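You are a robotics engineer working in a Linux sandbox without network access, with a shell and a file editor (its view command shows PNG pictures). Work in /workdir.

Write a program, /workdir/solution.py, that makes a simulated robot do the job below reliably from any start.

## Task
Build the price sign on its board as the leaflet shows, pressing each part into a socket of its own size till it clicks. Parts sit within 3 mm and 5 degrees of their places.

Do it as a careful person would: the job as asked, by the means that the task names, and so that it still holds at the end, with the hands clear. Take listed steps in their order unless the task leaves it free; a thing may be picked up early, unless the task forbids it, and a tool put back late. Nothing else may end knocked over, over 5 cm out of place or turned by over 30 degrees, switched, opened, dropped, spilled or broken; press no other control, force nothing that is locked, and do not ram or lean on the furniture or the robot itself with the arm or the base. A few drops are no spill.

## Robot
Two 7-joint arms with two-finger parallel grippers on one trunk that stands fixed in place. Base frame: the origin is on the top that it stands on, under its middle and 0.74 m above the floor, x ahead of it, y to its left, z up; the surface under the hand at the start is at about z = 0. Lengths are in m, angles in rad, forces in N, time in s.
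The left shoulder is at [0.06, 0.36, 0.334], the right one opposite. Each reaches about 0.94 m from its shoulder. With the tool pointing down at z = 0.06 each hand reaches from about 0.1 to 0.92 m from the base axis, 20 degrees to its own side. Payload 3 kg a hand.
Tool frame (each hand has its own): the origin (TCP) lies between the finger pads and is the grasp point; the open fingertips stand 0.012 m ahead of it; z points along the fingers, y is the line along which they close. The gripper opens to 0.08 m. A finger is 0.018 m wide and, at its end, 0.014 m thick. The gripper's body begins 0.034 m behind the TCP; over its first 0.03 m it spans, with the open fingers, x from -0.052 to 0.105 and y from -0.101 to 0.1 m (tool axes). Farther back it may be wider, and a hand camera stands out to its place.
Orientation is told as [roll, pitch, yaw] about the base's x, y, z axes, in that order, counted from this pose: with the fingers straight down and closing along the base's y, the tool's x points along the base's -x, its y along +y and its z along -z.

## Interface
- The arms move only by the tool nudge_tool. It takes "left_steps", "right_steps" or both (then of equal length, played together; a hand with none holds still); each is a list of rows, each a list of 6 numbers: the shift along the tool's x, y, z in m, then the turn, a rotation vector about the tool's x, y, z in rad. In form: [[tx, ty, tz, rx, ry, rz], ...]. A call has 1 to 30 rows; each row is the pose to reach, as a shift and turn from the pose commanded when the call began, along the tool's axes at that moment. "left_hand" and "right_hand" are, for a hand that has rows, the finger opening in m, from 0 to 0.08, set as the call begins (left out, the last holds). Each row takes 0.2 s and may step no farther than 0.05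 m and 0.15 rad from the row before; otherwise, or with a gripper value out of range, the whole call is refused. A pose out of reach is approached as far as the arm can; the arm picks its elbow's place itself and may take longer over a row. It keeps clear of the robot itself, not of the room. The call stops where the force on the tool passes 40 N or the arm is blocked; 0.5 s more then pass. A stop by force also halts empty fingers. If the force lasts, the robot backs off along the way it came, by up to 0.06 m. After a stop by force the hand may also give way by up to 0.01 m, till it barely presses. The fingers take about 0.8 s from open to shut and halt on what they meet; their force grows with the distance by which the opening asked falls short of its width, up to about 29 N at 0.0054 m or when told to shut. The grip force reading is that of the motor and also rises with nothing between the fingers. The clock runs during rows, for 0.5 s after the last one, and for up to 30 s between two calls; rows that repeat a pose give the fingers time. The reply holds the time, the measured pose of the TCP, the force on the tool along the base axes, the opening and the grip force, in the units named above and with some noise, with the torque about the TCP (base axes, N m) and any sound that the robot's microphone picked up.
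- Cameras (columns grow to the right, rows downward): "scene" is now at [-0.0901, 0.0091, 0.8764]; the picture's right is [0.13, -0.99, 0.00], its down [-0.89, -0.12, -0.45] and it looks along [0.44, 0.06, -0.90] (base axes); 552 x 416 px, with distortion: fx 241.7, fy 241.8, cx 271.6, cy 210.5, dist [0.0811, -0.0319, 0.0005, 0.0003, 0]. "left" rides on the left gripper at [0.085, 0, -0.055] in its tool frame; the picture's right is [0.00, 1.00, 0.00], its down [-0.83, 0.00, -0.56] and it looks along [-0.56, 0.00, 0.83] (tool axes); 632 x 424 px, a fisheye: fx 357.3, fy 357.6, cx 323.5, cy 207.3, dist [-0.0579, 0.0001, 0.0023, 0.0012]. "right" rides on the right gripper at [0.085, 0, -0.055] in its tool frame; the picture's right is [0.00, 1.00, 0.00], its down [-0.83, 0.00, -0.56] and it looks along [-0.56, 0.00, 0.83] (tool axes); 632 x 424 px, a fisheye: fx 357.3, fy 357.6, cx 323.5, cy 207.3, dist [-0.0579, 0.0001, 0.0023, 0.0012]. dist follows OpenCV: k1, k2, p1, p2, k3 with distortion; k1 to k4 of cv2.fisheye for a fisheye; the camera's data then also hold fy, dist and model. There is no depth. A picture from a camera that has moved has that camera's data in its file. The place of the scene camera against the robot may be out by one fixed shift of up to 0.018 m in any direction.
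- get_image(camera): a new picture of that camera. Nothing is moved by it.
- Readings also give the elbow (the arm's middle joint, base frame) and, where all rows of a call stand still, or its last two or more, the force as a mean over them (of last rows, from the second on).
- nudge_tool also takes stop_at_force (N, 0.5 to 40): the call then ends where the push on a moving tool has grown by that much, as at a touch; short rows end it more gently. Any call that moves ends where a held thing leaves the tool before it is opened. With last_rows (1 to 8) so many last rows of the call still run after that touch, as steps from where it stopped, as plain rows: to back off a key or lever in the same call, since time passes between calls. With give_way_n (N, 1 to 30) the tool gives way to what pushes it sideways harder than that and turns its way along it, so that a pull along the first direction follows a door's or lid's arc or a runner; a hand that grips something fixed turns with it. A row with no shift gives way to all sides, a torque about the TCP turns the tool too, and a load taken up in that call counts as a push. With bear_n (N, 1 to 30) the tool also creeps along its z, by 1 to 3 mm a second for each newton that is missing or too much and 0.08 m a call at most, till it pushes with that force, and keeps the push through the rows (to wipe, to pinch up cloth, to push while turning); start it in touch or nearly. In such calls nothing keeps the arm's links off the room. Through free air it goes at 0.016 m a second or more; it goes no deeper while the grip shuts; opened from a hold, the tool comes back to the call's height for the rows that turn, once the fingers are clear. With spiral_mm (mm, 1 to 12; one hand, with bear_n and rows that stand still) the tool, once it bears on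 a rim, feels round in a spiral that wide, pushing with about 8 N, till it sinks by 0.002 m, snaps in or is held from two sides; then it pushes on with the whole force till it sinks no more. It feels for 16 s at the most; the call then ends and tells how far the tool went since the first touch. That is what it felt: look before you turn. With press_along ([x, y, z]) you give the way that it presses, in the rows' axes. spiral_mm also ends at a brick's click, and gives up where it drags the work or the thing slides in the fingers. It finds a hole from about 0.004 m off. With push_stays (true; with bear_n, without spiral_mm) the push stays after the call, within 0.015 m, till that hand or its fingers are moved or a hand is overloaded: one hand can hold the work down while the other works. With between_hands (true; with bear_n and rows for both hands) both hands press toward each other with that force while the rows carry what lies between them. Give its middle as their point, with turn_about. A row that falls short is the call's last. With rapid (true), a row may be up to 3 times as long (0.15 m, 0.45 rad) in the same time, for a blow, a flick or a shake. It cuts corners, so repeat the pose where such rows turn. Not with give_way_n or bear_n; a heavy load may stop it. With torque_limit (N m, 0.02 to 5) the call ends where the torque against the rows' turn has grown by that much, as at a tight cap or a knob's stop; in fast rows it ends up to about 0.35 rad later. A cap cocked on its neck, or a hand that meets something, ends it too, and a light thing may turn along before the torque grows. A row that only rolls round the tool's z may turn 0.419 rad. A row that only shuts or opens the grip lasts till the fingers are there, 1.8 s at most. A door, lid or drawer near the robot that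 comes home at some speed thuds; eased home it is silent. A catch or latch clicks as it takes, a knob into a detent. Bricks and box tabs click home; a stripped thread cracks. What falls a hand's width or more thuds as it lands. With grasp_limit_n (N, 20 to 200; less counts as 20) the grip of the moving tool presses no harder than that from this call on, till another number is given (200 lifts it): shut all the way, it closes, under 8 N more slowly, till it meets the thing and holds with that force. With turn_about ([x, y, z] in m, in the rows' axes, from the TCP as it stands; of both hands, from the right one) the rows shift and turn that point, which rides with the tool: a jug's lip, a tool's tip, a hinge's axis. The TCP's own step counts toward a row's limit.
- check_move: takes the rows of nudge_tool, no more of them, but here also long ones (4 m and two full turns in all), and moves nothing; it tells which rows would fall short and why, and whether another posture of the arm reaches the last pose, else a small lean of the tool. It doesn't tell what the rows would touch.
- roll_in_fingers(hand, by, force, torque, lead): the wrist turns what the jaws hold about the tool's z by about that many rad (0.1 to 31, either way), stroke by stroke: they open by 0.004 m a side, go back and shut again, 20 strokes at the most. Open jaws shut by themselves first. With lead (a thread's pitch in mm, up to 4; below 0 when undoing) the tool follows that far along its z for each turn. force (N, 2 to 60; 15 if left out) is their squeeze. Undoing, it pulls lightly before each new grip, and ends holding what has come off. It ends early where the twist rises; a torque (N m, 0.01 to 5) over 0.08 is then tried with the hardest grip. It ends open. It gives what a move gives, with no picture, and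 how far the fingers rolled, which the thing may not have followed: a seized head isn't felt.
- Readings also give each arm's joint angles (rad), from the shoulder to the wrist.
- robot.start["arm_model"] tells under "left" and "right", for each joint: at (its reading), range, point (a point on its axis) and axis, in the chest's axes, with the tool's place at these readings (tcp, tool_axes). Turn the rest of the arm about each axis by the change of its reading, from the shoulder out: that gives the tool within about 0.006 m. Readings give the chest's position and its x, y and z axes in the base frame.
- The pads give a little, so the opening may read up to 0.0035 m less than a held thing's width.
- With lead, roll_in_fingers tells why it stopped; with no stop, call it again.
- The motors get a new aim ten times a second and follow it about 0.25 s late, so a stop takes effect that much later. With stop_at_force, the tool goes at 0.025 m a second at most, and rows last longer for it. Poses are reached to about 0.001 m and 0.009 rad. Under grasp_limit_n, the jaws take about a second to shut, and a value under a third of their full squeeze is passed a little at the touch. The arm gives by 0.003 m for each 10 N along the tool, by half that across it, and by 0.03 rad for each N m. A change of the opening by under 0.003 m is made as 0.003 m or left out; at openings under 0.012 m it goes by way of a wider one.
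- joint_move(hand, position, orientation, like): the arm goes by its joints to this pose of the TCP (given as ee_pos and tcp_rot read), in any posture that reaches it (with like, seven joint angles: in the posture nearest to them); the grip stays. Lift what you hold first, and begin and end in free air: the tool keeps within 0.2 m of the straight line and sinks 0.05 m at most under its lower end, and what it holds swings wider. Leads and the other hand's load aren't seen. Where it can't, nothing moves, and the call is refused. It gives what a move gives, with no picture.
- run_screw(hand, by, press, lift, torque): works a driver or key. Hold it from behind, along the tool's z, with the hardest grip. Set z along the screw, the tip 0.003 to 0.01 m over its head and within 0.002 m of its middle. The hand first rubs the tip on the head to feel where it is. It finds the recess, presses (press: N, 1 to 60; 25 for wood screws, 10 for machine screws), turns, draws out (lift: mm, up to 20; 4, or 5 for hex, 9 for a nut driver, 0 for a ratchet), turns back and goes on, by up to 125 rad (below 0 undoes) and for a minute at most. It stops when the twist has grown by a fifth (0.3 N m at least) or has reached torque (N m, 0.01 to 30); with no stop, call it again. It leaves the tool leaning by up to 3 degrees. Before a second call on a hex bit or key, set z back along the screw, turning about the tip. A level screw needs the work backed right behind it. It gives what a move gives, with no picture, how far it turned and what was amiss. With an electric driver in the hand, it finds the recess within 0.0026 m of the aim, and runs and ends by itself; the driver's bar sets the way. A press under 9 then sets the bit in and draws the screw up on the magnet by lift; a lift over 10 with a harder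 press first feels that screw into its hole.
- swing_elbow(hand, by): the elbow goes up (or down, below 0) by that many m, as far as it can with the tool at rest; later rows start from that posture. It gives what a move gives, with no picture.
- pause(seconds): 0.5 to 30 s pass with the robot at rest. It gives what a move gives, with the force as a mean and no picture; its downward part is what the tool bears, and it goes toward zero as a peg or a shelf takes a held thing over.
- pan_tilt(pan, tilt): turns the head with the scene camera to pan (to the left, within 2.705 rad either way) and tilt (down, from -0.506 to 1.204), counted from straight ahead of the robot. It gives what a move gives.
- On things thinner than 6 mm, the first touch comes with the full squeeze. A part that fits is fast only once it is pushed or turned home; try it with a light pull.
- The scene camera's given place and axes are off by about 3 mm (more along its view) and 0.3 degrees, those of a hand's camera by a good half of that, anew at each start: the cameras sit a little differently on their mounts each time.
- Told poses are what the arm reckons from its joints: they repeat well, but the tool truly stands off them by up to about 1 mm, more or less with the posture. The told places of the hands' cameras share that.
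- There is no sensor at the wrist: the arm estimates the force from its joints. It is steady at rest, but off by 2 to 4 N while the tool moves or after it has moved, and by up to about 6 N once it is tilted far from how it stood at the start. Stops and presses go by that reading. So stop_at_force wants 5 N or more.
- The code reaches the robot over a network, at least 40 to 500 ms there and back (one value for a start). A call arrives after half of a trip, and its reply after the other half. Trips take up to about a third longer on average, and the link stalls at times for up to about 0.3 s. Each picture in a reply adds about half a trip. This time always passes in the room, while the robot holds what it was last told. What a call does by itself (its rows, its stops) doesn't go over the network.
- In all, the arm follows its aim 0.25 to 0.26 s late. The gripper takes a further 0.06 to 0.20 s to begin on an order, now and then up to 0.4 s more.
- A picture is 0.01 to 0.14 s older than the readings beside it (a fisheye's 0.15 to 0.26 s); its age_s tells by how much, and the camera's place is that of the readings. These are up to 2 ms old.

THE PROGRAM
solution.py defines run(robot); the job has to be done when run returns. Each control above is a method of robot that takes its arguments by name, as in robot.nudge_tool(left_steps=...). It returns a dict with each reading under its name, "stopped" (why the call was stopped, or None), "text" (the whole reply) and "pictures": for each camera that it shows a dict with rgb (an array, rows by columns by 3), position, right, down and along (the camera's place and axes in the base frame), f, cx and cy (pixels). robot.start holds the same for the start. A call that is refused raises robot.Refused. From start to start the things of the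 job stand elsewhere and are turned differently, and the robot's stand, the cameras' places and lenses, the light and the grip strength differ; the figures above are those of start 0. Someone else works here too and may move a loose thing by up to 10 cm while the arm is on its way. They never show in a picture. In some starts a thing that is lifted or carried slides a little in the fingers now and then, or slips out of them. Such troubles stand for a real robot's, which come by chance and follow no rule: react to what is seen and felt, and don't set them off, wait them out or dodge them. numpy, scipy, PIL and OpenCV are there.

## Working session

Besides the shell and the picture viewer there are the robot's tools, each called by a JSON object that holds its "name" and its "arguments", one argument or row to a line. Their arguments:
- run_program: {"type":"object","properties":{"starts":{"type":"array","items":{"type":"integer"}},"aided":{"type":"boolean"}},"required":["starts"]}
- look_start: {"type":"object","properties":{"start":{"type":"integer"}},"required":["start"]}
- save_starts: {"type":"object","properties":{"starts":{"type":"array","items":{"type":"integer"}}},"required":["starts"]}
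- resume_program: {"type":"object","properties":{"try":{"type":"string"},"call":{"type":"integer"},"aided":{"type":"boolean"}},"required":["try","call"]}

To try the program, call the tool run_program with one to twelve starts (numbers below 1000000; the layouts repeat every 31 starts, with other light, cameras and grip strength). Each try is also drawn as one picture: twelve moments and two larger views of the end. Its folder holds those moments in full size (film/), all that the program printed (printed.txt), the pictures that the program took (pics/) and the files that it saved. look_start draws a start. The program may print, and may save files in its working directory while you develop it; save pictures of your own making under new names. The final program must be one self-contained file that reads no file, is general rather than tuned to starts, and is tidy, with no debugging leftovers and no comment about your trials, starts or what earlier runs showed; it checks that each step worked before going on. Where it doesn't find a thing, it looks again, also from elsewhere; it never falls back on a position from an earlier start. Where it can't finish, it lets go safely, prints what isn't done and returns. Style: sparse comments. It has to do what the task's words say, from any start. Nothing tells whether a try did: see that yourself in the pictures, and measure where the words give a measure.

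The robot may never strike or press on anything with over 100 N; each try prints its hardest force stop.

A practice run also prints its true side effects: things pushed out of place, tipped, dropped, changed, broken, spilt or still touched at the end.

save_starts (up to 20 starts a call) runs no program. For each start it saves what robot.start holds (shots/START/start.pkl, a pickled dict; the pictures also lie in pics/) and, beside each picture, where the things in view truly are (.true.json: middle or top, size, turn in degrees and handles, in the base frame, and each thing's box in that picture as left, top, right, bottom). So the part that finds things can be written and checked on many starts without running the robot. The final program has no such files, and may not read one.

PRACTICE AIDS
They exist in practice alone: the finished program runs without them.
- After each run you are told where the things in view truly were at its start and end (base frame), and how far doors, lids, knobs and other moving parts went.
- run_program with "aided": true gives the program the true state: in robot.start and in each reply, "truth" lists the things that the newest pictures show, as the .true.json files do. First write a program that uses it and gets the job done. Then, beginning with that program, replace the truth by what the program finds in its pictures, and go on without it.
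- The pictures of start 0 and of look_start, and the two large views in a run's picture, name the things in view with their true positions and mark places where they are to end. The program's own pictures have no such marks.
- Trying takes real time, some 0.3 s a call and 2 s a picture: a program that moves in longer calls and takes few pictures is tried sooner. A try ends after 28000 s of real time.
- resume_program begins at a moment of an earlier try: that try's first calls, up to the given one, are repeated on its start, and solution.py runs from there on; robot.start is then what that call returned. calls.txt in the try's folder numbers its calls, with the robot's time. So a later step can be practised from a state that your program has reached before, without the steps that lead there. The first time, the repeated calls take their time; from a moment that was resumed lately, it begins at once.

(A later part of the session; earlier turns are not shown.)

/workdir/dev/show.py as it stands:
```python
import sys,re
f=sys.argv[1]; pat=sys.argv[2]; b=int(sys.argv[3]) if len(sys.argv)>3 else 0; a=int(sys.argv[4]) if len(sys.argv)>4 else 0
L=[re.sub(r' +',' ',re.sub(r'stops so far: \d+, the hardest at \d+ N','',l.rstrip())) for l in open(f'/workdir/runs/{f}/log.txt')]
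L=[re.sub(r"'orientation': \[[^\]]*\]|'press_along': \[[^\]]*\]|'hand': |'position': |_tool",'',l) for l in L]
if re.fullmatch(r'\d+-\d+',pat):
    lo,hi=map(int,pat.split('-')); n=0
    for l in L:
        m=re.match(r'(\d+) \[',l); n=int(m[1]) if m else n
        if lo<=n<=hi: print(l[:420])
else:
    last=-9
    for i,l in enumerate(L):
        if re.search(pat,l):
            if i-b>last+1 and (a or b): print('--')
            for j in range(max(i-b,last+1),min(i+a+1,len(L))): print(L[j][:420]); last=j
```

```bash
cd /workdir; cat src/h_job.py
```

```text
# ---------------------------------------------------------------- the job

Plan = namedtuple('Plan', 'cost arm part ways spot')


class Job:
    def __init__(self, robot):
        self.robot, self.bench = robot, Bench()
        self.arms = left, right = Arm(robot, 'left'), Arm(robot, 'right')
        left.other, right.other = right, left
        self.rng, self.whim = np.random.default_rng(0), 0.0
        self.board_shift, self.board_lost = np.zeros(3), False
        self.missed = []  # The widths of grips that failed since the last part went home.
        self.presses = 0  # Pressing and lifting take turns on a part that lies over its socket.

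    def noise(self, size=None):
        """Grows with each failure, so that another way is tried."""
        return self.whim * self.rng.random(size)

    # ---- getting about

    def go(self, arm, ways):
        """Bring the arm into one of these postures; returns its tag."""
        air = self.bench.airspace()
        self.withdraw(arm, air)
        cost = ways.cost + self.noise(len(ways.Q))
        goal = body(arm.chain, ways.Q[(cost + effort(ways.Q, arm.q)).argmin()], arm.skin())
        for margin in (0.07, 9):
            if arm.other.load is None and self.room(arm.other, arm.other.q, goal)[0] < margin:
                self.park(arm.other, goal)
            index = arm.travel(ways.Q, cost, air, self.bench.fence)
            if index is not None:
                return ways.tags[index]
        raise Trouble(f'the {arm.side} arm found no way')

    @staticmethod
    def room(arm, Q, goal):
        return gaps_between(arm.chain.balls(Q)[:, FRAME > 1], RADIUS[FRAME > 1], np.vstack(goal))

    def withdraw(self, arm, air):
        hand, other = arm.skin(), arm.other.body()
        here = np.c_[apply(arm.T, hand[:, :3]), hand[:, 3]]
        if gaps_between(here[None, :, :3], hand[:, 3], other.hand)[0] < 0.005:
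            arm.slide(arm.T @ pose([0, 0, -0.04]))
        elif air.hand_gap([arm.T], hand)[0] < 0 and arm.T[2, 3] < 0.09:
            arm.slide(above(arm.T))

    def park(self, arm, goal):
        air = self.bench.airspace()
        self.withdraw(arm, air)
        Q = np.array([[arm.chain.sign * a, lean, 0, lean - 1.9, 0, 1.9, np.clip(arm.q[6], -1.5, 1.5)]
                      for a in np.arange(-0.2, 2.7, 0.4) for lean in (-0.6, -0.2)])
        room = self.room(arm, Q, goal)
        cost = 15 * np.maximum(0.18 - room, 0) + 100 * np.maximum(0.05 - room, 0) + 0.3 * abs(abs(Q[:, 0]) - 0.9)
        arm.travel(Q, cost - cost.min() + self.noise(len(Q)), air, self.bench.fence)

    def look(self, at, height=0.42, slant=(0, 0), arms=None):
        """A view of this point from a hand's camera, or None."""
        air = self.bench.airspace()
        for arm in arms or sorted(self.arms, key=lambda a: abs(a.chain.base[1] - at[1])):
            options = []
            for lean, side in [(0, 0)] + list(itertools.product((0.25, 0.55), np.arange(6) * np.pi / 3)):
                offset = lean * np.array([np.cos(side), np.sin(side)])
                eye, extra = at + height * np.r_[offset, 1], 3 * np.linalg.norm(offset - slant) + 2 * self.noise()
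                for roll in np.arange(8) * np.pi / 4:
                    T = aimed(eye, at - eye, [np.sin(roll), np.cos(roll), 0]) @ inv(LENS)
                    if air.hand_gap([T], skin(0.08))[0] > 0.02:
                        Q, cost = postures(arm.chain, [T], air, arm.other.stump())
                        options.append((Q, cost + extra + 0.7 * abs(np.sin(roll)), None))
            ways = gather(options)
            if ways is not None:
                try:
                    self.go(arm, ways)
                except Dropped:
                    raise
                except Trouble:
                    continue
                if arm.load is None:
                    arm.jaws(0.08)
                return arm.view()
        return None

    # ---- finding things

    def survey(self):
        bench, head = self.bench, View(self.robot.start['pictures']['scene'])
        gaze = head.ground([head.size / 2])[0, 1]
        for arm in self.arms:
            arm.rise(max(0.38 - arm.T[2, 3], 0))
        views = []
        for lines in ((0.42, 0.14, -0.14, -0.42), (-0.7, -0.28, 0, 0.28, 0.7)):
            for i, y in enumerate(lines):
                views += [self.look(np.array([x, gaze + y, 0])) for x in (0.15, 0.45)[::(-1) ** i]]
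            views = [v for v in views if v is not None]
            area = [-0.06, gaze - max(lines) - 0.2], [0.76, gaze + max(lines) + 0.2]
            if bench.find_board(views, chart(*area, 3 * MM, RIM)):
                score, leaflet = find_leaflet(views, chart(*area, 2 * MM, 0.0), bench.board)
                if score > 0.45:
                    break
        else:
            raise Trouble('the board and its leaflet were not found')
        bench.leaflet, bench.edge, bench.stands = leaflet, find_edge(views, leaflet), find_stands(views, leaflet)
        for view in views:
            bench.note(view, view.ground([view.size / 2])[0], 0.27)
        for arm, x, y in itertools.product(self.arms, (0.3, 0.4, 0.2), (0.2, 0.35)):
            if not arm.calibrated:
                self.look(np.array([x, arm.chain.sign * y, 0]), arms=[arm])

    def examine(self, at, height=0.3, slant=(0, 0)):
        at = np.array([at[0], at[1], 0])
        view = self.look(at, height, slant)
        if view is not None:
            if self.bench.on_board(at, 0.15) and self.check_board(view) is None and self.board_lost:
                self.find_board_again()
            self.bench.note(view, at, 0.7 * height)
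        return view

    def check_board(self, view, others=()):
        """The board's pose as this view has it, or None."""
        f = self.bench.fit_board(view, self.bench.board, others)
        self.board_lost = f.score < 0.35 and f.count > 250
        if f.score < 0.6 or f.count < 100:
            return None
        self.bench.board = aimed([*f.T[:2, 3], RIM], UP, f.T[:3, 0])
        return f.T

    def find_board_again(self, arms=None):
        centre, views = self.bench.board[:3, 3] * [1, 1, 0], []
        for y in (0, 0.12, -0.12):
            views += filter(None, [self.look(centre + [0, y, 0], arms=arms)])
            if views and (self.check_board(views[-1]) is not None
                          or self.bench.find_board(views, chart(centre[:2] - 0.3, centre[:2] + 0.3, 3 * MM, RIM))):
                return
        raise Trouble('the board was not found again')

    def search(self, kind, near, limit):
        """Look here, then at up to so many places more, till every wanted part of this kind is known."""
        bench, trust = self.bench, 0.5 + 0.1 * self.whim
        board = bench.board[:3, 3]
        places = [np.array([x, bench.leaflet[1, 3] + y, 0])
                  for x in (0.12, 0.31, 0.5) for y in (-0.44, -0.22, 0, 0.22, 0.44)]
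        places = sorted(places + [board], key=lambda p: distance(p, near) - 0.15 * (p is board))
        for at in [near] + places[:limit]:
            view = self.examine(at + [*(self.noise(2) - self.whim / 2) * 0.04, 0])
            if view and bench.lacks(kind, trust):
                suspect = bench.find_fallen(kind, [view], trust, self.rng)[0]
                if suspect and suspect.score > 0.1 or at is board and kind.finned:
                    self.investigate(kind, middle(suspect) if suspect and suspect.score > 0.1 else at, trust)
            if not bench.lacks(kind, trust):
                break

    def investigate(self, kind, at, trust):
        """Look at a place from all round, and deal with a part of this kind that lies askew there."""
        bench, height = self.bench, 0.26 if kind.finned else 0.22
        views = [self.examine(at, height, 0.55 * side) for side in CIRCLE[::4]]
        if any(views) and bench.lacks(kind, trust):
            part, socket = bench.find_fallen(kind, list(filter(None, views)), trust, self.rng)
            if socket is not None and self.presses + (part.T[2, 2] < 0.8 and not kind.finned) <= 0:
                self.presses += 1
                self.press_in(kind, socket)
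            elif part and part.score > (0.06 - 0.015 * self.whim if kind.finned else 0.2):
                self.presses -= socket is not None
                self.rescue(part)

    # ---- choosing a way

    def ways_to_take(self, arm, part, grips, clutter, then=None):
        """Ways to come down with one of these grips and, if a move is given, to go on by it."""
        options, best = [], np.inf
        grips = [g._replace(cost=g.cost + sum(abs(g.width - w) < 3 * MM for w in self.missed)) for g in grips]
        for grip in sorted(grips, key=lambda g: g.cost):
            if best < grip.cost + 0.2 or len(options) > 11:
                break
            T = part.T @ grip.G
            Q, cost = approach(arm, [above(T), T] + ([] if then is None else [then @ T]), grip.gape, clutter)
            if len(Q):
                options.append((Q, cost + grip.cost, grip))
                best = min(best, cost.min() + grip.cost)
        return gather(options)

    def takes(self, part, grips, clutter, then=None):
        """Each arm that gets at the part with its ways, the better first."""
        takes = [(arm, self.ways_to_take(arm, part, grips, clutter, then)) for arm in self.arms]
        return sorted(((a, w) for a, w in takes if w is not None), key=lambda t: t[1].cost.min() + self.noise())

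    @staticmethod
    def ways_to_seat(arm, kind, grip, board, sockets, clutter):
        options = []
        for socket, turn in itertools.product(sockets, kind.turns):
            T = board @ socket @ turn @ grip.G
            options.append((*approach(arm, [shifted(T, UP * 0.045), T], parting(grip), clutter), (socket, turn)))
        return gather(options)

    def seating_grips(self, arm, kind, board, sockets, clutter):
        """The grips with which this arm reaches one of these sockets, each with that cost added."""
        grips, out = head_grips(kind), []
        for pair in zip(grips[::2], grips[1::2]):
            if any(g.cost < pair[0].cost + 0.5 and g.width == kind.waist for g in out):
                break
            ways = self.ways_to_seat(arm, kind, pair[0], board, sockets, clutter)
            if ways is not None:
                out += [g._replace(cost=g.cost + ways.cost.min()) for g in pair]
        return out

    def direct(self, part, seating, clutter):
        """Plans that bring a part into a socket without putting it down."""
        attitude, plans = part.kind.attitude(part.T), []
        for arm in self.arms:
            grips = seating[arm]
            if attitude != UPRIGHT:
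                then = [g.cost for g in seating[arm.other] if g.width == part.kind.waist]
                grips = [g._replace(cost=g.cost + min(then)) for g in foot_grips(part.kind, attitude) if then]
            ways = self.ways_to_take(arm, part, grips, clutter)
            if ways is not None:
                plans.append(Plan(ways.cost.min() + self.noise(), arm, part, ways, None))
        return plans

    def spots(self, kind, rest, near, without=None):
        """Poses on free table, the nearest first."""
        bench = self.bench
        x, y, _ = bench.leaflet[:3, 3]
        grid = chart([0.18, y - 0.5], [x - 0.06, y + 0.5], 0.03, 0.0).reshape(-1, 3)
        room = bench.low_things(without).gap(grid[:, None] + [0, 0, 0.012], np.zeros(1))
        cost = np.linalg.norm(grid - near * [1, 1, 0], axis=1) + 8 * np.maximum(kind.length / 2 + 0.035 - room, 0)
        cost += 3 * sum(np.maximum(abs(np.linalg.norm(grid - a.chain.base, axis=1) - 0.5) - 0.18, 0) for a in self.arms)
        chosen = []
        for i in np.argsort(cost + 0.1 * self.noise(len(grid))):
            free = room[i] > kind.length / 2 + 0.008
            if free and len(chosen) < 8 and all(distance(grid[i], p) > 0.05 for p in chosen):
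                chosen.append(grid[i])
        return [pose(p) @ spin('z', yaw) @ rest for p in chosen for yaw in np.arange(8) * np.pi / 4]

    @staticmethod
    def ways_to_set_down(arm, T, grip, clutter):
        return gather([(*approach(arm, [above(T @ grip.G), T @ grip.G], grip.gape, clutter), T)])

    @staticmethod
    def shifting_grips(part, clutter):
        kind, attitude = part.kind, part.kind.attitude(part.T)
        grips = head_grips(kind) if attitude == UPRIGHT else foot_grips(kind, attitude)
        others = pinches(part, clutter)
        if kind.finned:
            others = others + plate_grips(part) if attitude == LYING else []
        return grips + [g._replace(cost=g.cost + 0.5) for g in others]

    def detour(self, part, seating, clutter):
        """A plan that carries a part to where a direct plan exists."""
        kind = part.kind
        for arm, ways in self.takes(part, self.shifting_grips(part, clutter), clutter):
            grip = ways.tags[(ways.cost + self.noise(len(ways.cost))).argmin()]
            own = np.array([tag is grip for tag in ways.tags])
            plans = []
            for spot in self.spots(kind, kind.rests[kind.attitude(part.T)], middle(part), part):
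                down = self.ways_to_set_down(arm, spot, grip, clutter)
                then = [] if down is None else self.direct(Part(kind, spot, 1), seating, clutter)
                if then:
                    cost = 1 + ways.cost.min() + down.cost.min() + min(p.cost for p in then)
                    plans.append(Plan(cost, arm, part, gather([(ways.Q[own], ways.cost[own], grip)]), spot))
                if len(plans) == 4:
                    break
            if plans:
                return [min(plans, key=lambda p: p.cost)]
        return []

    def sweeping(self, part, _, clutter):
        """Plans that get a part out of a tight place."""
        takes = self.takes(part, sweeps(part, clutter, self.rng), clutter)
        return [Plan(8 + ways.cost.min(), arm, part, ways, None) for arm, ways in takes]

    def choose(self, kind, seating):
        parts, plans = self.bench.stock(kind), []
        stages = ((self.direct, 0, 4.5), (self.detour, 0, 9), (self.detour, GIVE / 2, 12), (self.detour, GIVE, 12),
                  (self.sweeping, 0, 15), (self.sweeping, GIVE, 0))
        for planner, give, easy in stages:
            plans += [p for part in parts for p in planner(part, seating, self.bench.clutter(part, give))]
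            if any(p.cost < easy for p in plans):
                break
        if not plans:
            raise Trouble(f'no hand gets at the {kind.name}', middle(parts[self.rng.integers(len(parts))]))
        return min(plans, key=lambda p: p.cost)

    # ---- making room

    def hardship(self, board, limit=np.inf):
        """How hard the free sockets are to reach with the board at this pose, counted up to a limit."""
        bench = copy.copy(self.bench)
        bench.board, bench.loose, total = board, [], 0.0
        clutter = bench.clutter()
        sockets = [(kind, S) for kind in KINDS for S in bench.free_sockets(kind)]
        for kind, socket in sorted(sockets, key=lambda s: (board @ s[1])[0, 3]):
< truncated lines 293-403 >
...      arm.slide(goal, stop_at_force=7)
        self.bench.forget(part)
        if apart(arm.T, goal) < (3 if arm.stopped else 12) * MM:
            arm.grasp(grip.width)
            if arm.opening > 2.5 * MM and arm.slide(shifted(arm.T, UP * 0.008), stop_at_force=6):
                T = inv(grip.G)
                T[1, 3] -= 0 if grip.width else apply(T, kind.middle)[1]
                arm.load = Held(kind, T, grip._replace(width=arm.opening, gape=max(grip.gape, arm.opening + 0.012)))
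            else:
                arm.jaws(grip.gape)
        arm.slide(start)
        if arm.load is None:
            self.missed.append(grip.width)
            raise Trouble(f'the fingers did not get hold of the {kind.name}', middle(part))
        self.set_down(arm, self.spots(kind, kind.resting(arm.held_at), middle(part)))

    def press_in(self, kind, socket):
        """Press home a part that has come to stand in its socket."""
        bench = self.bench
        part = Part(kind, bench.board @ socket, 1)
        grips = [Grip(aimed([0, 0, kind.height + 0.012], -UP, [*side, 0]), 0, 0, 0) for side in CIRCLE[::4]]
        for arm, ways in self.takes(part, grips, bench.clutter())[:1]:
            self.go(arm, ways)
            if self.press_top(arm, kind, socket):
                return bench.seat(kind, socket)
        raise Trouble(f'the {kind.name} could not be pressed home', middle(part))

    def set_down(self, arm, spots):
        """Lay the load at the first of these poses that can be reached."""
        kind, T, grip = arm.load
        clutter, held = self.bench.clutter(), grip._replace(G=inv(T))
        for spot in spots:
            sunk = Clutter([]).hand_gap([spot @ held.G], skin(grip.gape))[0]
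            spot = shifted(spot, UP * (max(-sunk, 0) + 0.5 * MM))
            ways = self.ways_to_set_down(arm, spot, held, clutter)
            if ways is not None:
                self.go(arm, ways)
                arm.slide(spot @ held.G, stop_at_force=8)
                part = Part(kind, kind.put(arm.held_at), 0.3)
                arm.release(grip.gape)
                arm.slide(above(arm.T))
                self.bench.add(part)
                self.bench.note(arm.view(), middle(part), 0.11)
                return
        raise Trouble(f'there is no place for the {kind.name}')

    def free_hands(self):
        for arm in self.arms:
            if arm.load is not None:
                kind = arm.load.kind
                rest = min((r @ t for r in kind.rests for t in kind.turns), key=lambda r: (r @ inv(arm.load.T))[2, 2])
                self.set_down(arm, self.spots(kind, rest, arm.T[:3, 3]))

    def meetings(self, giver, grips):
        """Ways for the giver to hold out its load; each tag holds the ways for the other hand to come for it."""
        bench, taker, air = self.bench, giver.other, self.bench.airspace()
        kind, G = giver.load.kind, inv(giver.load.T)
        turn = max(kind.turns[::len(kind.turns) // 2], key=lambda t: apply(t @ G, [0.085, 0, -0.1])[1])
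        between = (giver.T[:3, 3] + bench.board[:3, 3]) / 2
        places = list(itertools.product((0.28, 0.35, 0.42), np.arange(-0.3, 0.41, 0.1), (0.125, 0.2),
                                        (-0.7, 0, 0.7), (0.55, 0.9, 1.57)))
        prior = np.array([2 * distance(p[:3], between) + 8 * p[2] + 2 * bench.on_board(p[:3], 0.05)
                          + 0.5 * (p[4] > 1) + 0.5 * self.rng.random() for p in np.array(places)])
        prior -= 12 * np.minimum(bench.fence(np.array(places)[:, :3]) - 0.03, 0)
        options = []
        for i in np.argsort(prior):
            x, y, z, yaw, roll = places[i]
            W = pose([x, y, z]) @ spin('z', yaw + np.pi * (giver.side == 'right')) @ spin('x', roll) @ turn
            if air.hand_gap([W @ G], giver.skin())[0] < 0.018:
                continue
            Q, cost = postures(giver.chain, [W @ G], air, taker.stump())
            if len(Q):
                best = (cost + effort(Q, giver.q)).argmin()
                takes = self.ways_to_receive(taker, kind, W, grips, air, body(giver.chain, Q[best], giver.skin()))
                if takes is not None:
                    near = effort(Q, Q[best]) < 0.3
                    taking = (takes.cost + 0.5 * effort(takes.Q, taker.q)).min()
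                    options.append((Q[near], cost[near] + prior[i] + taking, None))
            if len(options) == 10:
                break
        return gather(options)

    def ways_to_receive(self, taker, kind, T, grips, air, giver):
        options = []
        for grip in grips:
            end = T @ grip.G
            poses = [end @ pose([0, 0, -kind.height - 0.02]), end @ pose([0, 0, 0.004])]
            if air.hand_gap(poses, skin(grip.gape)).min() > 0.015:
                Q, cost = postures(taker.chain, poses, air, giver)
                dark = kind.finned and self.bench.behind((poses[0] @ LENS)[:3, 3], apply(T, kind.shape.V))
                options.append((Q, cost + grip.cost + 5 * dark, grip))
        return gather(options)

    def hand_over(self, giver, grips):
        taker, kind = giver.other, giver.load.kind
        grips = [g._replace(gape=g.width + 0.02) for g in grips if g.width == kind.waist]
        ways = self.meetings(giver, grips)
        if ways is not None:
            self.go(giver, ways)
            ways = self.ways_to_receive(taker, kind, giver.held_at, grips, self.bench.airspace(), giver.body())
        if ways is None:
            raise Trouble('the hands cannot meet')
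        taker.jaws(grips[0].gape)
        grip = self.go(taker, ways)
        start = taker.T
        for _ in range(3):
            view, offer = taker.view(), giver.held_at
            if self.stands_out(view, kind, offer):
                f = locate(view, kind, offer, giver.T, [2 * MM, 2 * MM, 2 * MM, 0.03, 0.04, 0.03])
                if turned(f.T, offer) > 0.4 or f.score < 0.4:
                    break
                offer = f.T
            goal = offer @ grip.G
            arrived = taker.slide(goal @ pose([0, 0, -kind.height])) and taker.slide(goal, stop_at_force=12)
            if arrived and taker.grasp(grip.width):
                taker.load = Held(kind, inv(grip.G), grip)
                giver.release(min(kind.foot[0] + 0.012, 0.08))
                taker.slide(taker.T @ pose([0, 0, -0.04]))
                return
            taker.jaws(grip.gape)
            taker.slide(start)
        raise Trouble(f'the {kind.name} could not be handed over')

    def stands_out(self, view, kind, T):
        return not kind.finned or self.bench.behind(view.eye, apply(T, kind.shape.V)) == 0

    def check_load(self, arm, view, backdrop=()):
        """Measure how the load sits in the fingers, if this view shows it."""
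        kind = arm.load.kind
        if self.stands_out(view, kind, arm.held_at):
            f = locate(view, kind, arm.held_at, arm.T, [1.5 * MM, 0.3 * MM, 1.5 * MM, 0.01, 0.04, 0.01], backdrop)
            if f.score > 0.5 and f.count > 30:
                arm.load = arm.load._replace(T=inv(arm.T) @ f.T)

    def inspect_load(self, arm):
        """Hold the load over bare table and measure it there."""
        bench, air, options = self.bench, self.bench.airspace(), []
        V = apply(arm.load.T, arm.load.kind.shape.V)
        for spot in self.spots(arm.load.kind, pose(R=DOWN), bench.board[:3, 3]):
            T = shifted(spot, UP * 0.1)
            T = shifted(T, (spot[:3, 3] - apply(T, [-0.07, 0, 0.1])))
            if bench.behind((T @ LENS)[:3, 3], apply(T, V)) == 0 and air.hand_gap([T], arm.skin())[0] > 0.018:
                options.append((*postures(arm.chain, [T], air, arm.other.stump()), None))
        ways = gather(options)
        if ways is not None:
            self.go(arm, ways)
            self.check_load(arm, arm.view())

    def sight(self, arm, socket):
        """The socket's pose and the load's, both from one picture."""
        view = arm.view()
        board = self.check_board(view, arm.load.kind.shape.at(arm.held_at))
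        if board is None:
            return None
        self.check_load(arm, view, self.bench.sign(board))
        return aimed(apply(board, socket[:3, 3]), UP, (board @ socket)[:3, 0])

    def insert(self, arm):
        bench, kind = self.bench, arm.load.kind
        for attempt in range(5):
            if kind.finned:
                self.inspect_load(arm)
            grip = arm.load.grip._replace(G=inv(arm.load.T))
            ways = self.ways_to_seat(arm, kind, grip, bench.board, bench.free_sockets(kind), bench.clutter())
            if ways is None:
                break
            socket, turn = self.go(arm, ways)
            start, seat = arm.T, self.sight(arm, socket @ turn)
            if seat is None:
                self.find_board_again([arm])
                continue
            if apart(shifted(seat, UP * 0.045), arm.held_at) > 0.02 or turned(seat, arm.held_at) > 0.3:
                continue
            arm.slide(shifted(seat, UP * 0.032) @ inv(arm.load.T))
            arm.slide(shifted(seat, UP * 0.01) @ inv(arm.load.T), stop_at_force=12)
            seat = self.sight(arm, socket @ turn)
            if seat is not None and apart(seat, arm.held_at) < 0.016 and self.press_home(arm, seat, attempt):
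                arm.release(parting(grip))
                arm.rise(0.045)
                return self.confirm(arm, kind, socket)
            arm.snags.append(start)
            arm.rise(0.04)
        raise Trouble(f'the {kind.name} did not go into its socket')

    @staticmethod
    def press_home(arm, seat, attempt):
        """Push the load into the socket below it; tells whether it went in."""
        def sunk():
            return (inv(seat) @ arm.held_at)[2, 3] < 2.5 * MM

        arm.clicked = False
        if not arm.slide(shifted(seat, UP * 0.0075) @ inv(arm.load.T)):
            return False
        arm.bear(25, spiral_mm=3 + attempt)
        if not arm.clicked and (inv(seat) @ arm.held_at)[2, 3] < 4.5 * MM:
            arm.slide(shifted(arm.T, UP * -0.014), speed=0.012, stop_at_force=25)
        return arm.clicked or sunk() and (attempt > 1 or not arm.load.kind.finned)

    def proud(self, view, kind, socket):
        """How far a part stands above its seat: infinite if it isn't there, None if the view doesn't tell."""
        board = self.bench.fit_board(view, self.bench.board, kind.shape.at(self.bench.board @ socket))
        if kind.finned or board.score < 0.6:
            return None
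        seat = board.T @ socket
        sigma = [0.3 * MM, 0.3 * MM, 3 * MM, 0.03, 0.03, 0.02]
        f = fit(view, kind.shape, seat, sigma, view.solids + [PLATE.moved(board.T)])
        off = untwist(inv(seat) @ f.T)
        return None if f.count < 25 else off[2] if f.score > 0.45 and np.hypot(*off[:2]) < 2 * MM else np.inf

    def press_top(self, arm, kind, socket):
        """Press on a part in its socket with shut fingers; tells whether it clicked or is as low as it should be."""
        seat, start = self.bench.board @ socket, arm.T
        tool = min((seat @ spin('z', k * np.pi / 2) @ pose(R=DOWN) for k in range(4)), key=lambda T: turned(T, start))
        tool, arm.clicked = shifted(tool, UP * (kind.height + 0.012)), False
        arm.jaws(0.0)
        arm.slide(shifted(tool, UP * 0.016))
        arm.slide(shifted(tool, UP * -0.02), speed=0.008, stop_at_force=26)
        low = abs(arm.T[2, 3] - tool[2, 3]) < 1.1 * MM
        arm.slide(start)
        return arm.clicked or low

    def confirm(self, arm, kind, socket):
        """See that the part is home; if it isn't, press on its top."""
        proud = self.proud(arm.view(), kind, socket)
        home = arm.clicked and (proud is None or proud < 2.2 * MM)
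        if not (home or (arm.clicked or proud != np.inf) and any(self.press_top(arm, kind, socket) for _ in range(2))):
            raise Trouble(f'the {kind.name} is not in its socket', (self.bench.board @ socket)[:3, 3])
        self.bench.seat(kind, socket)

    # ---- the whole

    def mount(self, kind):
        """Bring one part of this kind nearer to its socket, or into it."""
        bench = self.bench
        sockets, clutter = bench.free_sockets(kind), bench.clutter()
        seating = {arm: self.seating_grips(arm, kind, bench.board, sockets, clutter) for arm in self.arms}
        if not any(g.cost < 5 and g.width == kind.waist for grips in seating.values() for g in grips):
            shift = self.roomier_board()
            if shift is not None and self.shift_board(shift):
                return
        _, arm, part, ways, spot = self.choose(kind, seating)
        if not ways.tags[0].width:
            return self.fetch(arm, part, ways)
        self.pick(arm, part, ways)
        if spot is not None:
            return self.set_down(arm, [spot])
        if kind.attitude(part.T) != UPRIGHT:
            self.hand_over(arm, seating[arm.other])
            arm = arm.other
        self.insert(arm)

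    def build(self, kind):
        bench, failures, near = self.bench, 0, None
        while bench.free_sockets(kind) and failures < 12:
            wanted, self.whim = len(bench.free_sockets(kind)), min(0.4 * max(failures - 2, 0), 2.0)
            try:
                self.free_hands()
                if near is not None or not bench.stock(kind):
                    limit = 5 if bench.stock(kind) and failures < 4 else 16
                    self.search(kind, bench.board[:3, 3] if near is None else near, limit)
                    near = None
                if bench.stock(kind):
                    self.mount(kind)
                elif len(bench.free_sockets(kind)) == wanted:
                    failures += 2
                    raise Trouble(f'no {kind.name} was found')
            except Trouble as trouble:
                print('Trying again:', trouble.args[0])
                near = trouble.args[1] if len(trouble.args) > 1 else near
            failures += 1
            if len(bench.free_sockets(kind)) < wanted:
                failures, self.presses, self.missed = 0, 0, []

    def finish(self):
        """Put down what is held and draw both arms back."""
        for _ in range(3):
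            try:
                self.free_hands()
            except Trouble as trouble:
                print('Trying again:', trouble.args[0])
                self.whim += 1
        for arm in self.arms:
            if arm.load is not None:
                arm.slide(shifted(arm.T, UP * -arm.T[2, 3]), stop_at_force=6)
                arm.release(arm.load.grip.gape)
                arm.rise(0.06)
            self.park(arm, arm.other.body())


def run(robot):
    job = Job(robot)
    try:
        job.survey()
        for kind in KINDS * 2:
            job.build(kind)
    except Trouble as trouble:
        print(trouble.args[0])
    job.finish()
    missing = [f'{len(job.bench.free_sockets(k))} x {k.name}' for k in KINDS if job.bench.free_sockets(k)]
    print('Not done: ' + ', '.join(missing) if missing else 'The sign is built.')
```

```bash
cd /workdir; sed -n 290,405p src/h_job.py
```

```text
        clutter = bench.clutter()
        sockets = [(kind, S) for kind in KINDS for S in bench.free_sockets(kind)]
        for kind, socket in sorted(sockets, key=lambda s: (board @ s[1])[0, 3]):
            grips = [g for arm in self.arms for g in self.seating_grips(arm, kind, board, [socket], clutter)]
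            total += max(min((g.cost for g in grips if g.width == kind.waist), default=12) - 1.8, 0)
            if total > limit:
                break
        return total

    def roomier_board(self):
        """The small shift of the board, as x, y and turn from where it was found, that best frees its sockets."""
        bench, walls = self.bench, Clutter(self.bench.furniture(), floor=-1.0)
        edge = np.vstack([np.linspace(a, b, 12) for a, b, _, _ in PLATE.edges()])
        loose = [apply(p.T, p.kind.shape.V) for p in bench.loose]
        tight = min(walls.gap(apply(bench.board, edge)[None], np.zeros(len(edge)))[0], 0.01)
        best = self.hardship(bench.board) - 1, None
        choices = (0, 0.2, -0.2, 0.38, -0.38), (0.037, 0.022), np.arange(12) * np.pi / 6
        for turn, far, angle in itertools.product(*choices):
            shift = np.array([far * np.cos(angle), far * np.sin(angle), turn])
            board = nudged(bench.board, shift - self.board_shift)
            in_the_way = sum(beyond(apply(inv(board), V), BOARD).min() < 0.004 for V in loose)
            cost = 20 * far + 3 * abs(turn) + 1.5 * in_the_way
            if cost < best[0] and walls.gap(apply(board, edge)[None], np.zeros(len(edge)))[0] >= tight:
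                best = min(best, (cost + self.hardship(board, best[0] - cost), shift), key=lambda b: b[0])
        return best[1]

    def shift_board(self, shift):
        """Take the board by the rim of a socket near its middle and slide it; tells whether a hand got at it."""
        bench, step = self.bench, shift - self.board_shift
        handle, clutter = Part(None, bench.board @ HANDLE, 1), bench.clutter()
        grips = [g for g in rim_grips() if clutter.hand_gap([handle.T @ g.G], skin(g.gape))[0] > 0]
        move = nudged(bench.board, step) @ inv(bench.board)
        for arm, ways in self.takes(handle, grips, Clutter(bench.furniture()), move):
            grip = self.go(arm, ways)
            arm.jaws(grip.gape)
            board = self.check_board(arm.view())
            if board is None or apart(board @ HANDLE, handle.T) > 0.015:
                raise Trouble('the board is not where it was', handle.T[:3, 3])
            self.take(arm, pose(apply(board, HANDLE[:3, 3]), (bench.board @ HANDLE)[:3, :3]) @ grip.G, grip, 'board')
            board, hold = bench.board, inv(bench.board) @ shifted(arm.T, UP * 2.5 * MM)
            arm.slide(board @ hold)
            arm.slide(*[nudged(board, k * step) @ hold for k in np.linspace(0, 1, 13)[1:]], stop_at_force=25)
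            arm.rise(-1.5 * MM)
            bench.board = aimed([*(arm.T @ inv(hold))[:2, 3], RIM], UP, (arm.T @ inv(hold))[:3, 0])
            arm.release(grip.gape)
            arm.slide(above(arm.T))
            self.examine(bench.board[:3, 3], 0.34)
            self.board_shift += [*(bench.board - board)[:2, 3], untwist(inv(board) @ bench.board)[5]]
            return True
        return False

    # ---- handling a part

    def come_over(self, arm, part, ways):
        """Hover over a part and look at it again; returns the part as it is now and the grip."""
        bench, kind, place = self.bench, part.kind, middle(part)
        grip = self.go(arm, ways)
        arm.jaws(grip.gape)
        view = arm.view()
        if bench.on_board(place, 0.1) and self.check_board(view) is None and self.board_lost:
            raise Trouble('the board is not where it was', bench.board[:3, 3])
        seen = [p for p in bench.note(view, place, 0.11) if p.kind is kind and distance(middle(p), place) < 0.015]
        if not seen:
            arm.snags.append(arm.T)
            bench.forget(*[p for p in bench.loose if distance(middle(p), place) < 0.01 and p.kind is kind])
            raise Trouble(f'the {kind.name} is not where it was', place)
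        bench.add(seen[0])
        T = kind.like(seen[0].T, part.T)
        planned, gap = (bench.clutter(seen[0]).hand_gap([S @ grip.G], skin(grip.gape))[0] for S in (part.T, T))
        if turned(T, part.T) > 0.25 or gap < np.clip(planned, -GIVE, 0) - 3 * MM:
            raise Trouble(f'the {kind.name} lies otherwise than it seemed')
        return seen[0], T @ grip.G, grip

    def take(self, arm, goal, grip, name):
        """Come down from above and shut the fingers on a thing."""
        start = arm.T
        arrived = arm.slide(goal @ pose([0, 0, -0.035])) and arm.slide(goal, stop_at_force=12)
        if arrived and apart(arm.T, goal) > 0.8 * MM:
            arm.slide(goal)
        if not (arrived and arm.grasp(grip.width)):
            self.missed.append(grip.width)
            arm.snags.append(start)
            arm.jaws(grip.gape)
            arm.slide(start)
            raise Trouble(f'the fingers missed the {name}', goal[:3, 3])

    def pick(self, arm, part, ways):
        part, goal, grip = self.come_over(arm, part, ways)
        self.take(arm, goal, grip, part.kind.name)
        self.bench.forget(part)
        arm.load = Held(part.kind, inv(grip.G), grip)
        arm.slide(shifted(goal, UP * 0.01), above(goal))

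    def rescue(self, part):
        """Lift a part that lies askew and lay it on free table."""
        bench, kind = self.bench, part.kind
        bench.forget(*[p for p in bench.loose
                       if distance(middle(p), middle(part)) < 0.015 and p.kind.colour == kind.colour])
        bench.strays = [s for s in bench.strays if not explains(part, s)]
        for give in (0, GIVE / 2, GIVE):
            clutter = bench.clutter(give=give)
            grips = pinches(part, clutter, np.arange(-0.003, 0.7 * kind.height, 0.003), (0.02, 0.012, 0.006))
            takes = self.takes(part, grips + plate_grips(part), clutter)
            for arm, ways in takes or self.takes(part, sweeps(part, clutter, self.rng), clutter):
                return self.fetch(arm, part, ways)
        raise Trouble(f'no hand gets at the fallen {kind.name}', middle(part))

    def fetch(self, arm, part, ways):
        """Shut the fingers on a part, however it then sits in them, and lay it on free table."""
        kind, grip = part.kind, self.go(arm, ways)
        start, goal = arm.T, part.T @ grip.G
        arm.snags.append(start)
        arm.jaws(grip.gape)
        arm.slide(goal, stop_at_force=7)
        self.bench.forget(part)
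        if apart(arm.T, goal) < (3 if arm.stopped else 12) * MM:
```

```bash
cd /workdir; python3 dev/show.py 032_start100 'pick TROUBLE' 12 0 | cut -c1-260 | head -90
```

```text
--
 # proud (0.1s) -0.17
 # insert (0.9s) done
 # mount (2.3s) ok
 # seating_grips (0.0s) left [0.53]
 # seating_grips (0.1s) right [1.01]
 # choose (2.4s) ==== right cost 5.11 long green bar/0 [ 60.98 -222.06 6. ] -140 s=0.79 spot [ 278.49 68.67 6. 729.01 -1759.99 -1759.99]
408 [1004] joint_move {'left', [0.5462, 0.2614, 0.407], 'like': [-0.2, -0.2, 0.0, -2.1, 0.0, 1.9, -0.68], } -> t=688.4 p=[546.1 261.9 407.5] q=[-0.22 -0.2 0.02 -2.1 0. 1.9 -0.68] F=[0.6, -0.3, 1.3] w=0.0182 g=0.0
409 [1006] joint_move {'right', [0.4007, -0.5174, 0.1623], 'like': [-0.86, 0.07, 0.42, -2.43, -0.01, 1.99, -0.57], } -> t=691.5 p=[ 400.7 -518.1 162.8] q=[-0.93 0.07 0.49 -2.43 -0.02 1.99 -0.57] F=[0.1, -1.5, -1.0] w=0.0482 g=0.1
410 [1008] joint_move {'right', [0.1213, -0.1721, 0.0717], 'like': [0.0, 0.35, 0.91, -2.76, -0.01, 2.07, 0.34], } -> t=694.4 p=[ 121.7 -172.3 71.5] q=[ 0.02 0.34 0.9 -2.76 -0.01 2.07 0.33] F=[1.7, -3.7, -0.4] w=0.0482 g=0.1
411 [1009] nudge {'right_steps': '3 rows to [0. 0. 0. 0. 0. 0.]', 'right_hand': 0.03199999999989567} -> t=695.9 p=[ 121.7 -171.9 71.4] q=[ 0.02 0.34 0.9 -2.76 -0.01 2.07 0.33] F=[1.5, -3.9, -0.7] w=0.0322 g=0.0
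412 [1010] get_image {'camera': 'right'} ->
 # note (0.2s) long green bar/1 [ 62.89 -216.9 9. ] -141 s=0.70 | loose 6 strays 6
 # pick TROUBLE ('the long green bar lies otherwise than it seemed',)
 # mount TROUBLE ('the long green bar lies otherwise than it seemed',)
 # seating_grips (0.1s) left [0.53]
 # seating_grips (0.1s) right [1.01]
 # choose (2.5s) ==== right cost 4.92 long green bar/1 [ 62.89 -216.9 9. ] -141 s=0.70 spot [ 270. 77.16 0. -0. -0. -2356.19]
413 [1017] joint_move {'right', [0.0751, -0.2275, 0.0971], 'like': [-0.12, 0.14, 1.22, -2.92, 0.11, 1.99, 0.11], } -> t=700.5 p=[ 75.4 -227.3 97. ] q=[-0.07 0.11 1.18 -2.92 0.14 1.99 0.08] F=[3.2, -2.4, -0.1] w=0.0322 g=0.0
414 [1019] joint_move {'right', [0.1056, -0.1817, 0.0724], 'like': [-0.47, -0.51, 1.78, -2.86, 0.86, 1.92, -0.3], } -> t=702.3 p=[ 106.1 -181.8 72.4] q=[-0.49 -0.48 1.78 -2.86 0.84 1.94 -0.28] F=[0.1, -1.9, 0.0] w=0.0322 g=0.0
415 [1020] nudge {'right_steps': '3 rows to [0. 0. 0. 0. 0. 0.]', 'right_hand': 0.025999999999954768} -> t=703.8 p=[ 106.1 -181.8 72.4] q=[-0.49 -0.48 1.78 -2.86 0.83 1.95 -0.28] F=[0.1, -1.9, 0.0] w=0.0263 g=0.0
416 [1022] get_image {'camera': 'right'} ->
 # note (0.3s) long green bar/0 [ 62.01 -222.36 6. ] -140 s=0.66 | loose 6 strays 6
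 # pick TROUBLE ('the long green bar lies otherwise than it seemed',)
 # mount TROUBLE ('the long green bar lies otherwise than it seemed',)
 # seating_grips (0.1s) left [0.53]
 # seating_grips (0.1s) right [1.01]
 # choose (2.4s) ==== right cost 5.11 long green bar/0 [ 62.01 -222.36 6. ] -140 s=0.66 spot [ 278.49 68.67 6. 729.01 -1759.99 -1759.99]
417 [1027] joint_move {'right', [0.1224, -0.1725, 0.0717], 'like': [-0.86, -0.54, 2.04, -2.7, 0.72, 1.79, -0.3], } -> t=708.4 p=[ 122.7 -172.4 71.9] q=[-0.86 -0.54 2.04 -2.7 0.73 1.79 -0.3 ] F=[1.5, -2.6, -1.9] w=0.0263 g=0.1
418 [1028] nudge {'right_steps': '3 rows to [0. 0. 0. 0. 0. 0.]', 'right_hand': 0.03199999999992886} -> t=709.9 p=[ 122.7 -172.4 71.8] q=[-0.85 -0.54 2.03 -2.7 0.73 1.79 -0.3 ] F=[1.6, -2.7, -1.8] w=0.0322 g=0.1
419 [1030] get_image {'camera': 'right'} ->
 # note (0.3s) long green bar/1 [ 63.03 -217.26 9. ] -140 s=0.67 | loose 6 strays 6
 # pick TROUBLE ('the long green bar lies otherwise than it seemed',)
 # mount TROUBLE ('the long green bar lies otherwise than it seemed',)
 # seating_grips (0.1s) left [0.53]
 # seating_grips (0.1s) right [1.01]
 # choose (2.6s) ==== right cost 5.06 long green bar/1 [ 63.03 -217.26 9. ] -140 s=0.67 spot [ 270. 77.16 0. -0. -0. -2356.19]
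420 [1036] joint_move {'right', [0.1054, -0.1817, 0.0724], 'like': [-0.63, -0.23, 1.84, -2.89, 0.61, 2.12, -0.11], } -> t=714.6 p=[ 105.8 -182. 72.6] q=[-0.62 -0.23 1.83 -2.89 0.61 2.12 -0.11] F=[1.3, -3.1, -0.7] w=0.0322 g=0.1
421 [1037] nudge {'right_steps': '3 rows to [0. 0. 0. 0. 0. 0.]', 'right_hand': 0.02599999999995689} -> t=716.0 p=[ 106.2 -182. 72.5] q=[-0.62 -0.24 1.83 -2.89 0.62 2.11 -0.12] F=[1.3, -3.3, -0.9] w=0.0263 g=0.0
422 [1039] get_image {'camera': 'right'} ->
 # note (0.3s) long green bar/0 [ 62.09 -222.23 6. ] -140 s=0.65 | loose 6 strays 6
 # pick TROUBLE ('the long green bar lies otherwise than it seemed',)
 # mount TROUBLE ('the long green bar lies otherwise than it seemed',)
 # seating_grips (0.1s) left [0.53]
 # seating_grips (0.1s) right [1.01]
 # choose (2.3s) ==== left cost 6.24 long green bar/0 [ 62.09 -222.23 6. ] -140 s=0.65 spot [ 351.51 158.67 6. 729.01 1759.99 1759.99]
423 [1046] joint_move {'right', [0.3528, -0.4621, 0.195], 'like': [-1.21, -0.42, 0.92, -2.7, 0.31, 2.01, -0.12], } -> t=721.7 p=[ 352.9 -462.6 195. ] q=[-1.2 -0.41 0.91 -2.7 0.3 2.01 -0.12] F=[-1.2, -1.6, -0.2] w=0.0263 g=0.0
424 [1047] joint_move {'right', [-0.0235, -0.7181, 0.3883], 'like': [-1.8, -0.6, 0.0, -2.5, 0.0, 1.9, -0.12], } -> t=724.0 p=[ -23.4 -717.5 388.9] q=[-1.81 -0.61 0.01 -2.5 0.01 1.9 -0.12] F=[0.9, -4.0, 1.0] w=0.0263 g=0.0
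425 [1049] joint_move {'left', [0.4342, -0.1633, 0.2935], 'like': [-0.41, 0.26, -0.5, -1.94, -0.32, 2.36, -1.16], } -> t=725.9 p=[ 434.2 -163.8 293.8] q=[-0.44 0.26 -0.48 -1.94 -0.33 2.35 -1.16] F=[1.3, 0.5, 0.2] w=0.0182 g=0.0
426 [1050] joint_move {'left', [0.1223, -0.1722, 0.0717], 'like': [-0.16, 0.99, -1.12, -2.37, -0.74, 3.03, -0.92], } -> t=727.9 p=[ 122.1 -171.9 72.2] q=[-0.16 0.98 -1.12 -2.37 -0.76 3.03 -0.9 ] F=[3.9, 2.8, 0.3] w=0.0182 g=0.0
427 [1052] nudge {'left_steps': '3 rows to [0. 0. 0. 0. 0. 0.]', 'left_hand': 0.0319999999999285} -> t=729.4 p=[ 122.2 -171.9 72.2] q=[-0.16 0.98 -1.12 -2.37 -0.76 3.03 -0.9 ] F=[3.8, 2.4, 0.3] w=0.0322 g=0.1
428 [1053] get_image {'camera': 'left'} ->
 # note (0.2s) long green bar/1 [ 63.87 -216.07 9. ] -140 s=0.69 | loose 6 strays 6
 # pick TROUBLE ('the long green bar lies otherwise than it seemed',)
 # mount TROUBLE ('the long green bar lies otherwise than it seemed',)
 # seating_grips (0.1s) left [0.53]
 # seating_grips (0.1s) right [1.01]
 # choose (2.2s) ==== left cost 5.79 long green bar/1 [ 63.87 -216.07 9. ] -140 s=0.69 spot [ 210. 77.16 0. -0. -0. -2356.19]
429 [1058] joint_move {'left', [0.1065, -0.1808, 0.0724], 'like': [-0.39, 0.79, -1.01, -2.35, -0.81, 3.04, -1.05], } -> t=733.4 p=[ 106.2 -180.7 72.5] q=[-0.38 0.79 -1.02 -2.35 -0.78 3.05 -1.07] F=[2.6, 1.5, 0.3] w=0.0322 g=0.1
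430 [1059] nudge {'left_steps': '3 rows to [0. 0. 0. 0. 0. 0.]', 'left_hand': 0.025999999999952998} -> t=734.9 p=[ 106.1 -180.7 72.6] q=[-0.38 0.79 -1.02 -2.35 -0.78 3.05 -1.07] F=[2.7, 1.6, 0.4] w=0.0263 g=0.1
431 [1061] get_image {'camera': 'left'} ->
 # note (0.2s) long green bar/0 [ 62.63 -220.99 6. ] -140 s=0.64 | loose 6 strays 6
 # pick TROUBLE ('the long green bar lies otherwise than it seemed',)
--
 # seating_grips (0.0s) left [0.53]
 # seating_grips (0.0s) right [1.02]
 # choose (1.0s) ==== right cost 8.07 long green bar/0 [ 137.9 -440.37 6. ] -155 s=0.74 spot [ 368.49 -291.33 6. 729.01 -1759.99 -1759.99]
478 [1152] joint_move {'right', [0.1757, -0.5205, 0.0706], 'like': [-1.01, 0.27, -0.02, -2.66, 0.1, 1.94, 0.02], } -> t=822.8 p=[ 175.8 -520.8 70.1] q=[-0.98 0.27 -0.04 -2.67 0.11 1.94 0.01] F=[-0.6, -1.4, -0.8] w=0.0482 g=0.0
479 [1153] nudge {'right_steps': '3 rows to [0. 0. 0. 0. 0. 0.]', 'right_hand': 0.04999999999989219} -> t=824.1 p=[ 175.9 -520.8 70.1] q=[-0.98 0.27 -0.04 -2.67 0.11 1.94 0.01] F=[-0.6, -1.4, -0.6] w=0.0512 g=0.1
480 [1154] get_image {'camera': 'right'} ->
 # note (0.3s) long green bar/0 [ 139.3 -438.07 6. ] -155 s=0.75 | loose 5 strays 6
481 [1156] nudge {'right_steps': '3 rows to [ 1.37 2.17 57.91 6.45 0. -1.57]'} -> t=826.0 p=[ 156.1 -475.5 41.1] q=[-0.96 0.32 -0.02 -2.78 0.14 2.1 -0.01] F=[-1.3, -2.1, 0.5] w=0.0512 g=0.0
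482 [1157] nudge {'right_steps': '2 rows to [-1.01 0.98 35.64 -1.29 -2. 2.75]', 'stop_at_force': 12} -> t=828.0 p=[ 144.5 -448.4 20.7] q=[-0.95 0.38 -0.01 -2.84 0.17 2.23 -0.02] F=[-1.1, -1.9, 1.0] w=0.0512 g=0.1
483 [1159] nudge {'right_steps': '5 rows to [0. 0. 0. 0. 0. 0.]', 'right_hand': 0.0} -> t=830.1 p=[ 144.5 -448.6 20.7] q=[-0.95 0.38 -0.01 -2.84 0.17 2.23 -0.02] F=[-1.1, -1.8, 1.3] w=0.0 g=24.6
484 [1160] nudge {'right_steps': '3 rows to [0. 0. 0. 0. 0. 0.]', 'right_hand': 0.04999999999989219} -> t=831.8 p=[ 144.5 -448.6 20.7] q=[-0.95 0.38 -0.01 -2.84 0.17 2.23 -0.02] F=[-1.0, -1.8, 1.4] w=0.0504 g=0.0
485 [1161] nudge {'right_steps': '4 rows to [ -1.23 -3.14 -92.89 -11. 3. -0. ]'} -> t=833.2 p=[ 175.7 -520.4 70.6] q=[-0.96 0.27 -0.06 -2.67 0.11 1.94 0.01] F=[-1.3, -1.3, 0.2] w=0.0504 g=0.0
 # pick TROUBLE ('the fingers missed the long green bar', array([ 0.14, -0.45, 0.02]))
```

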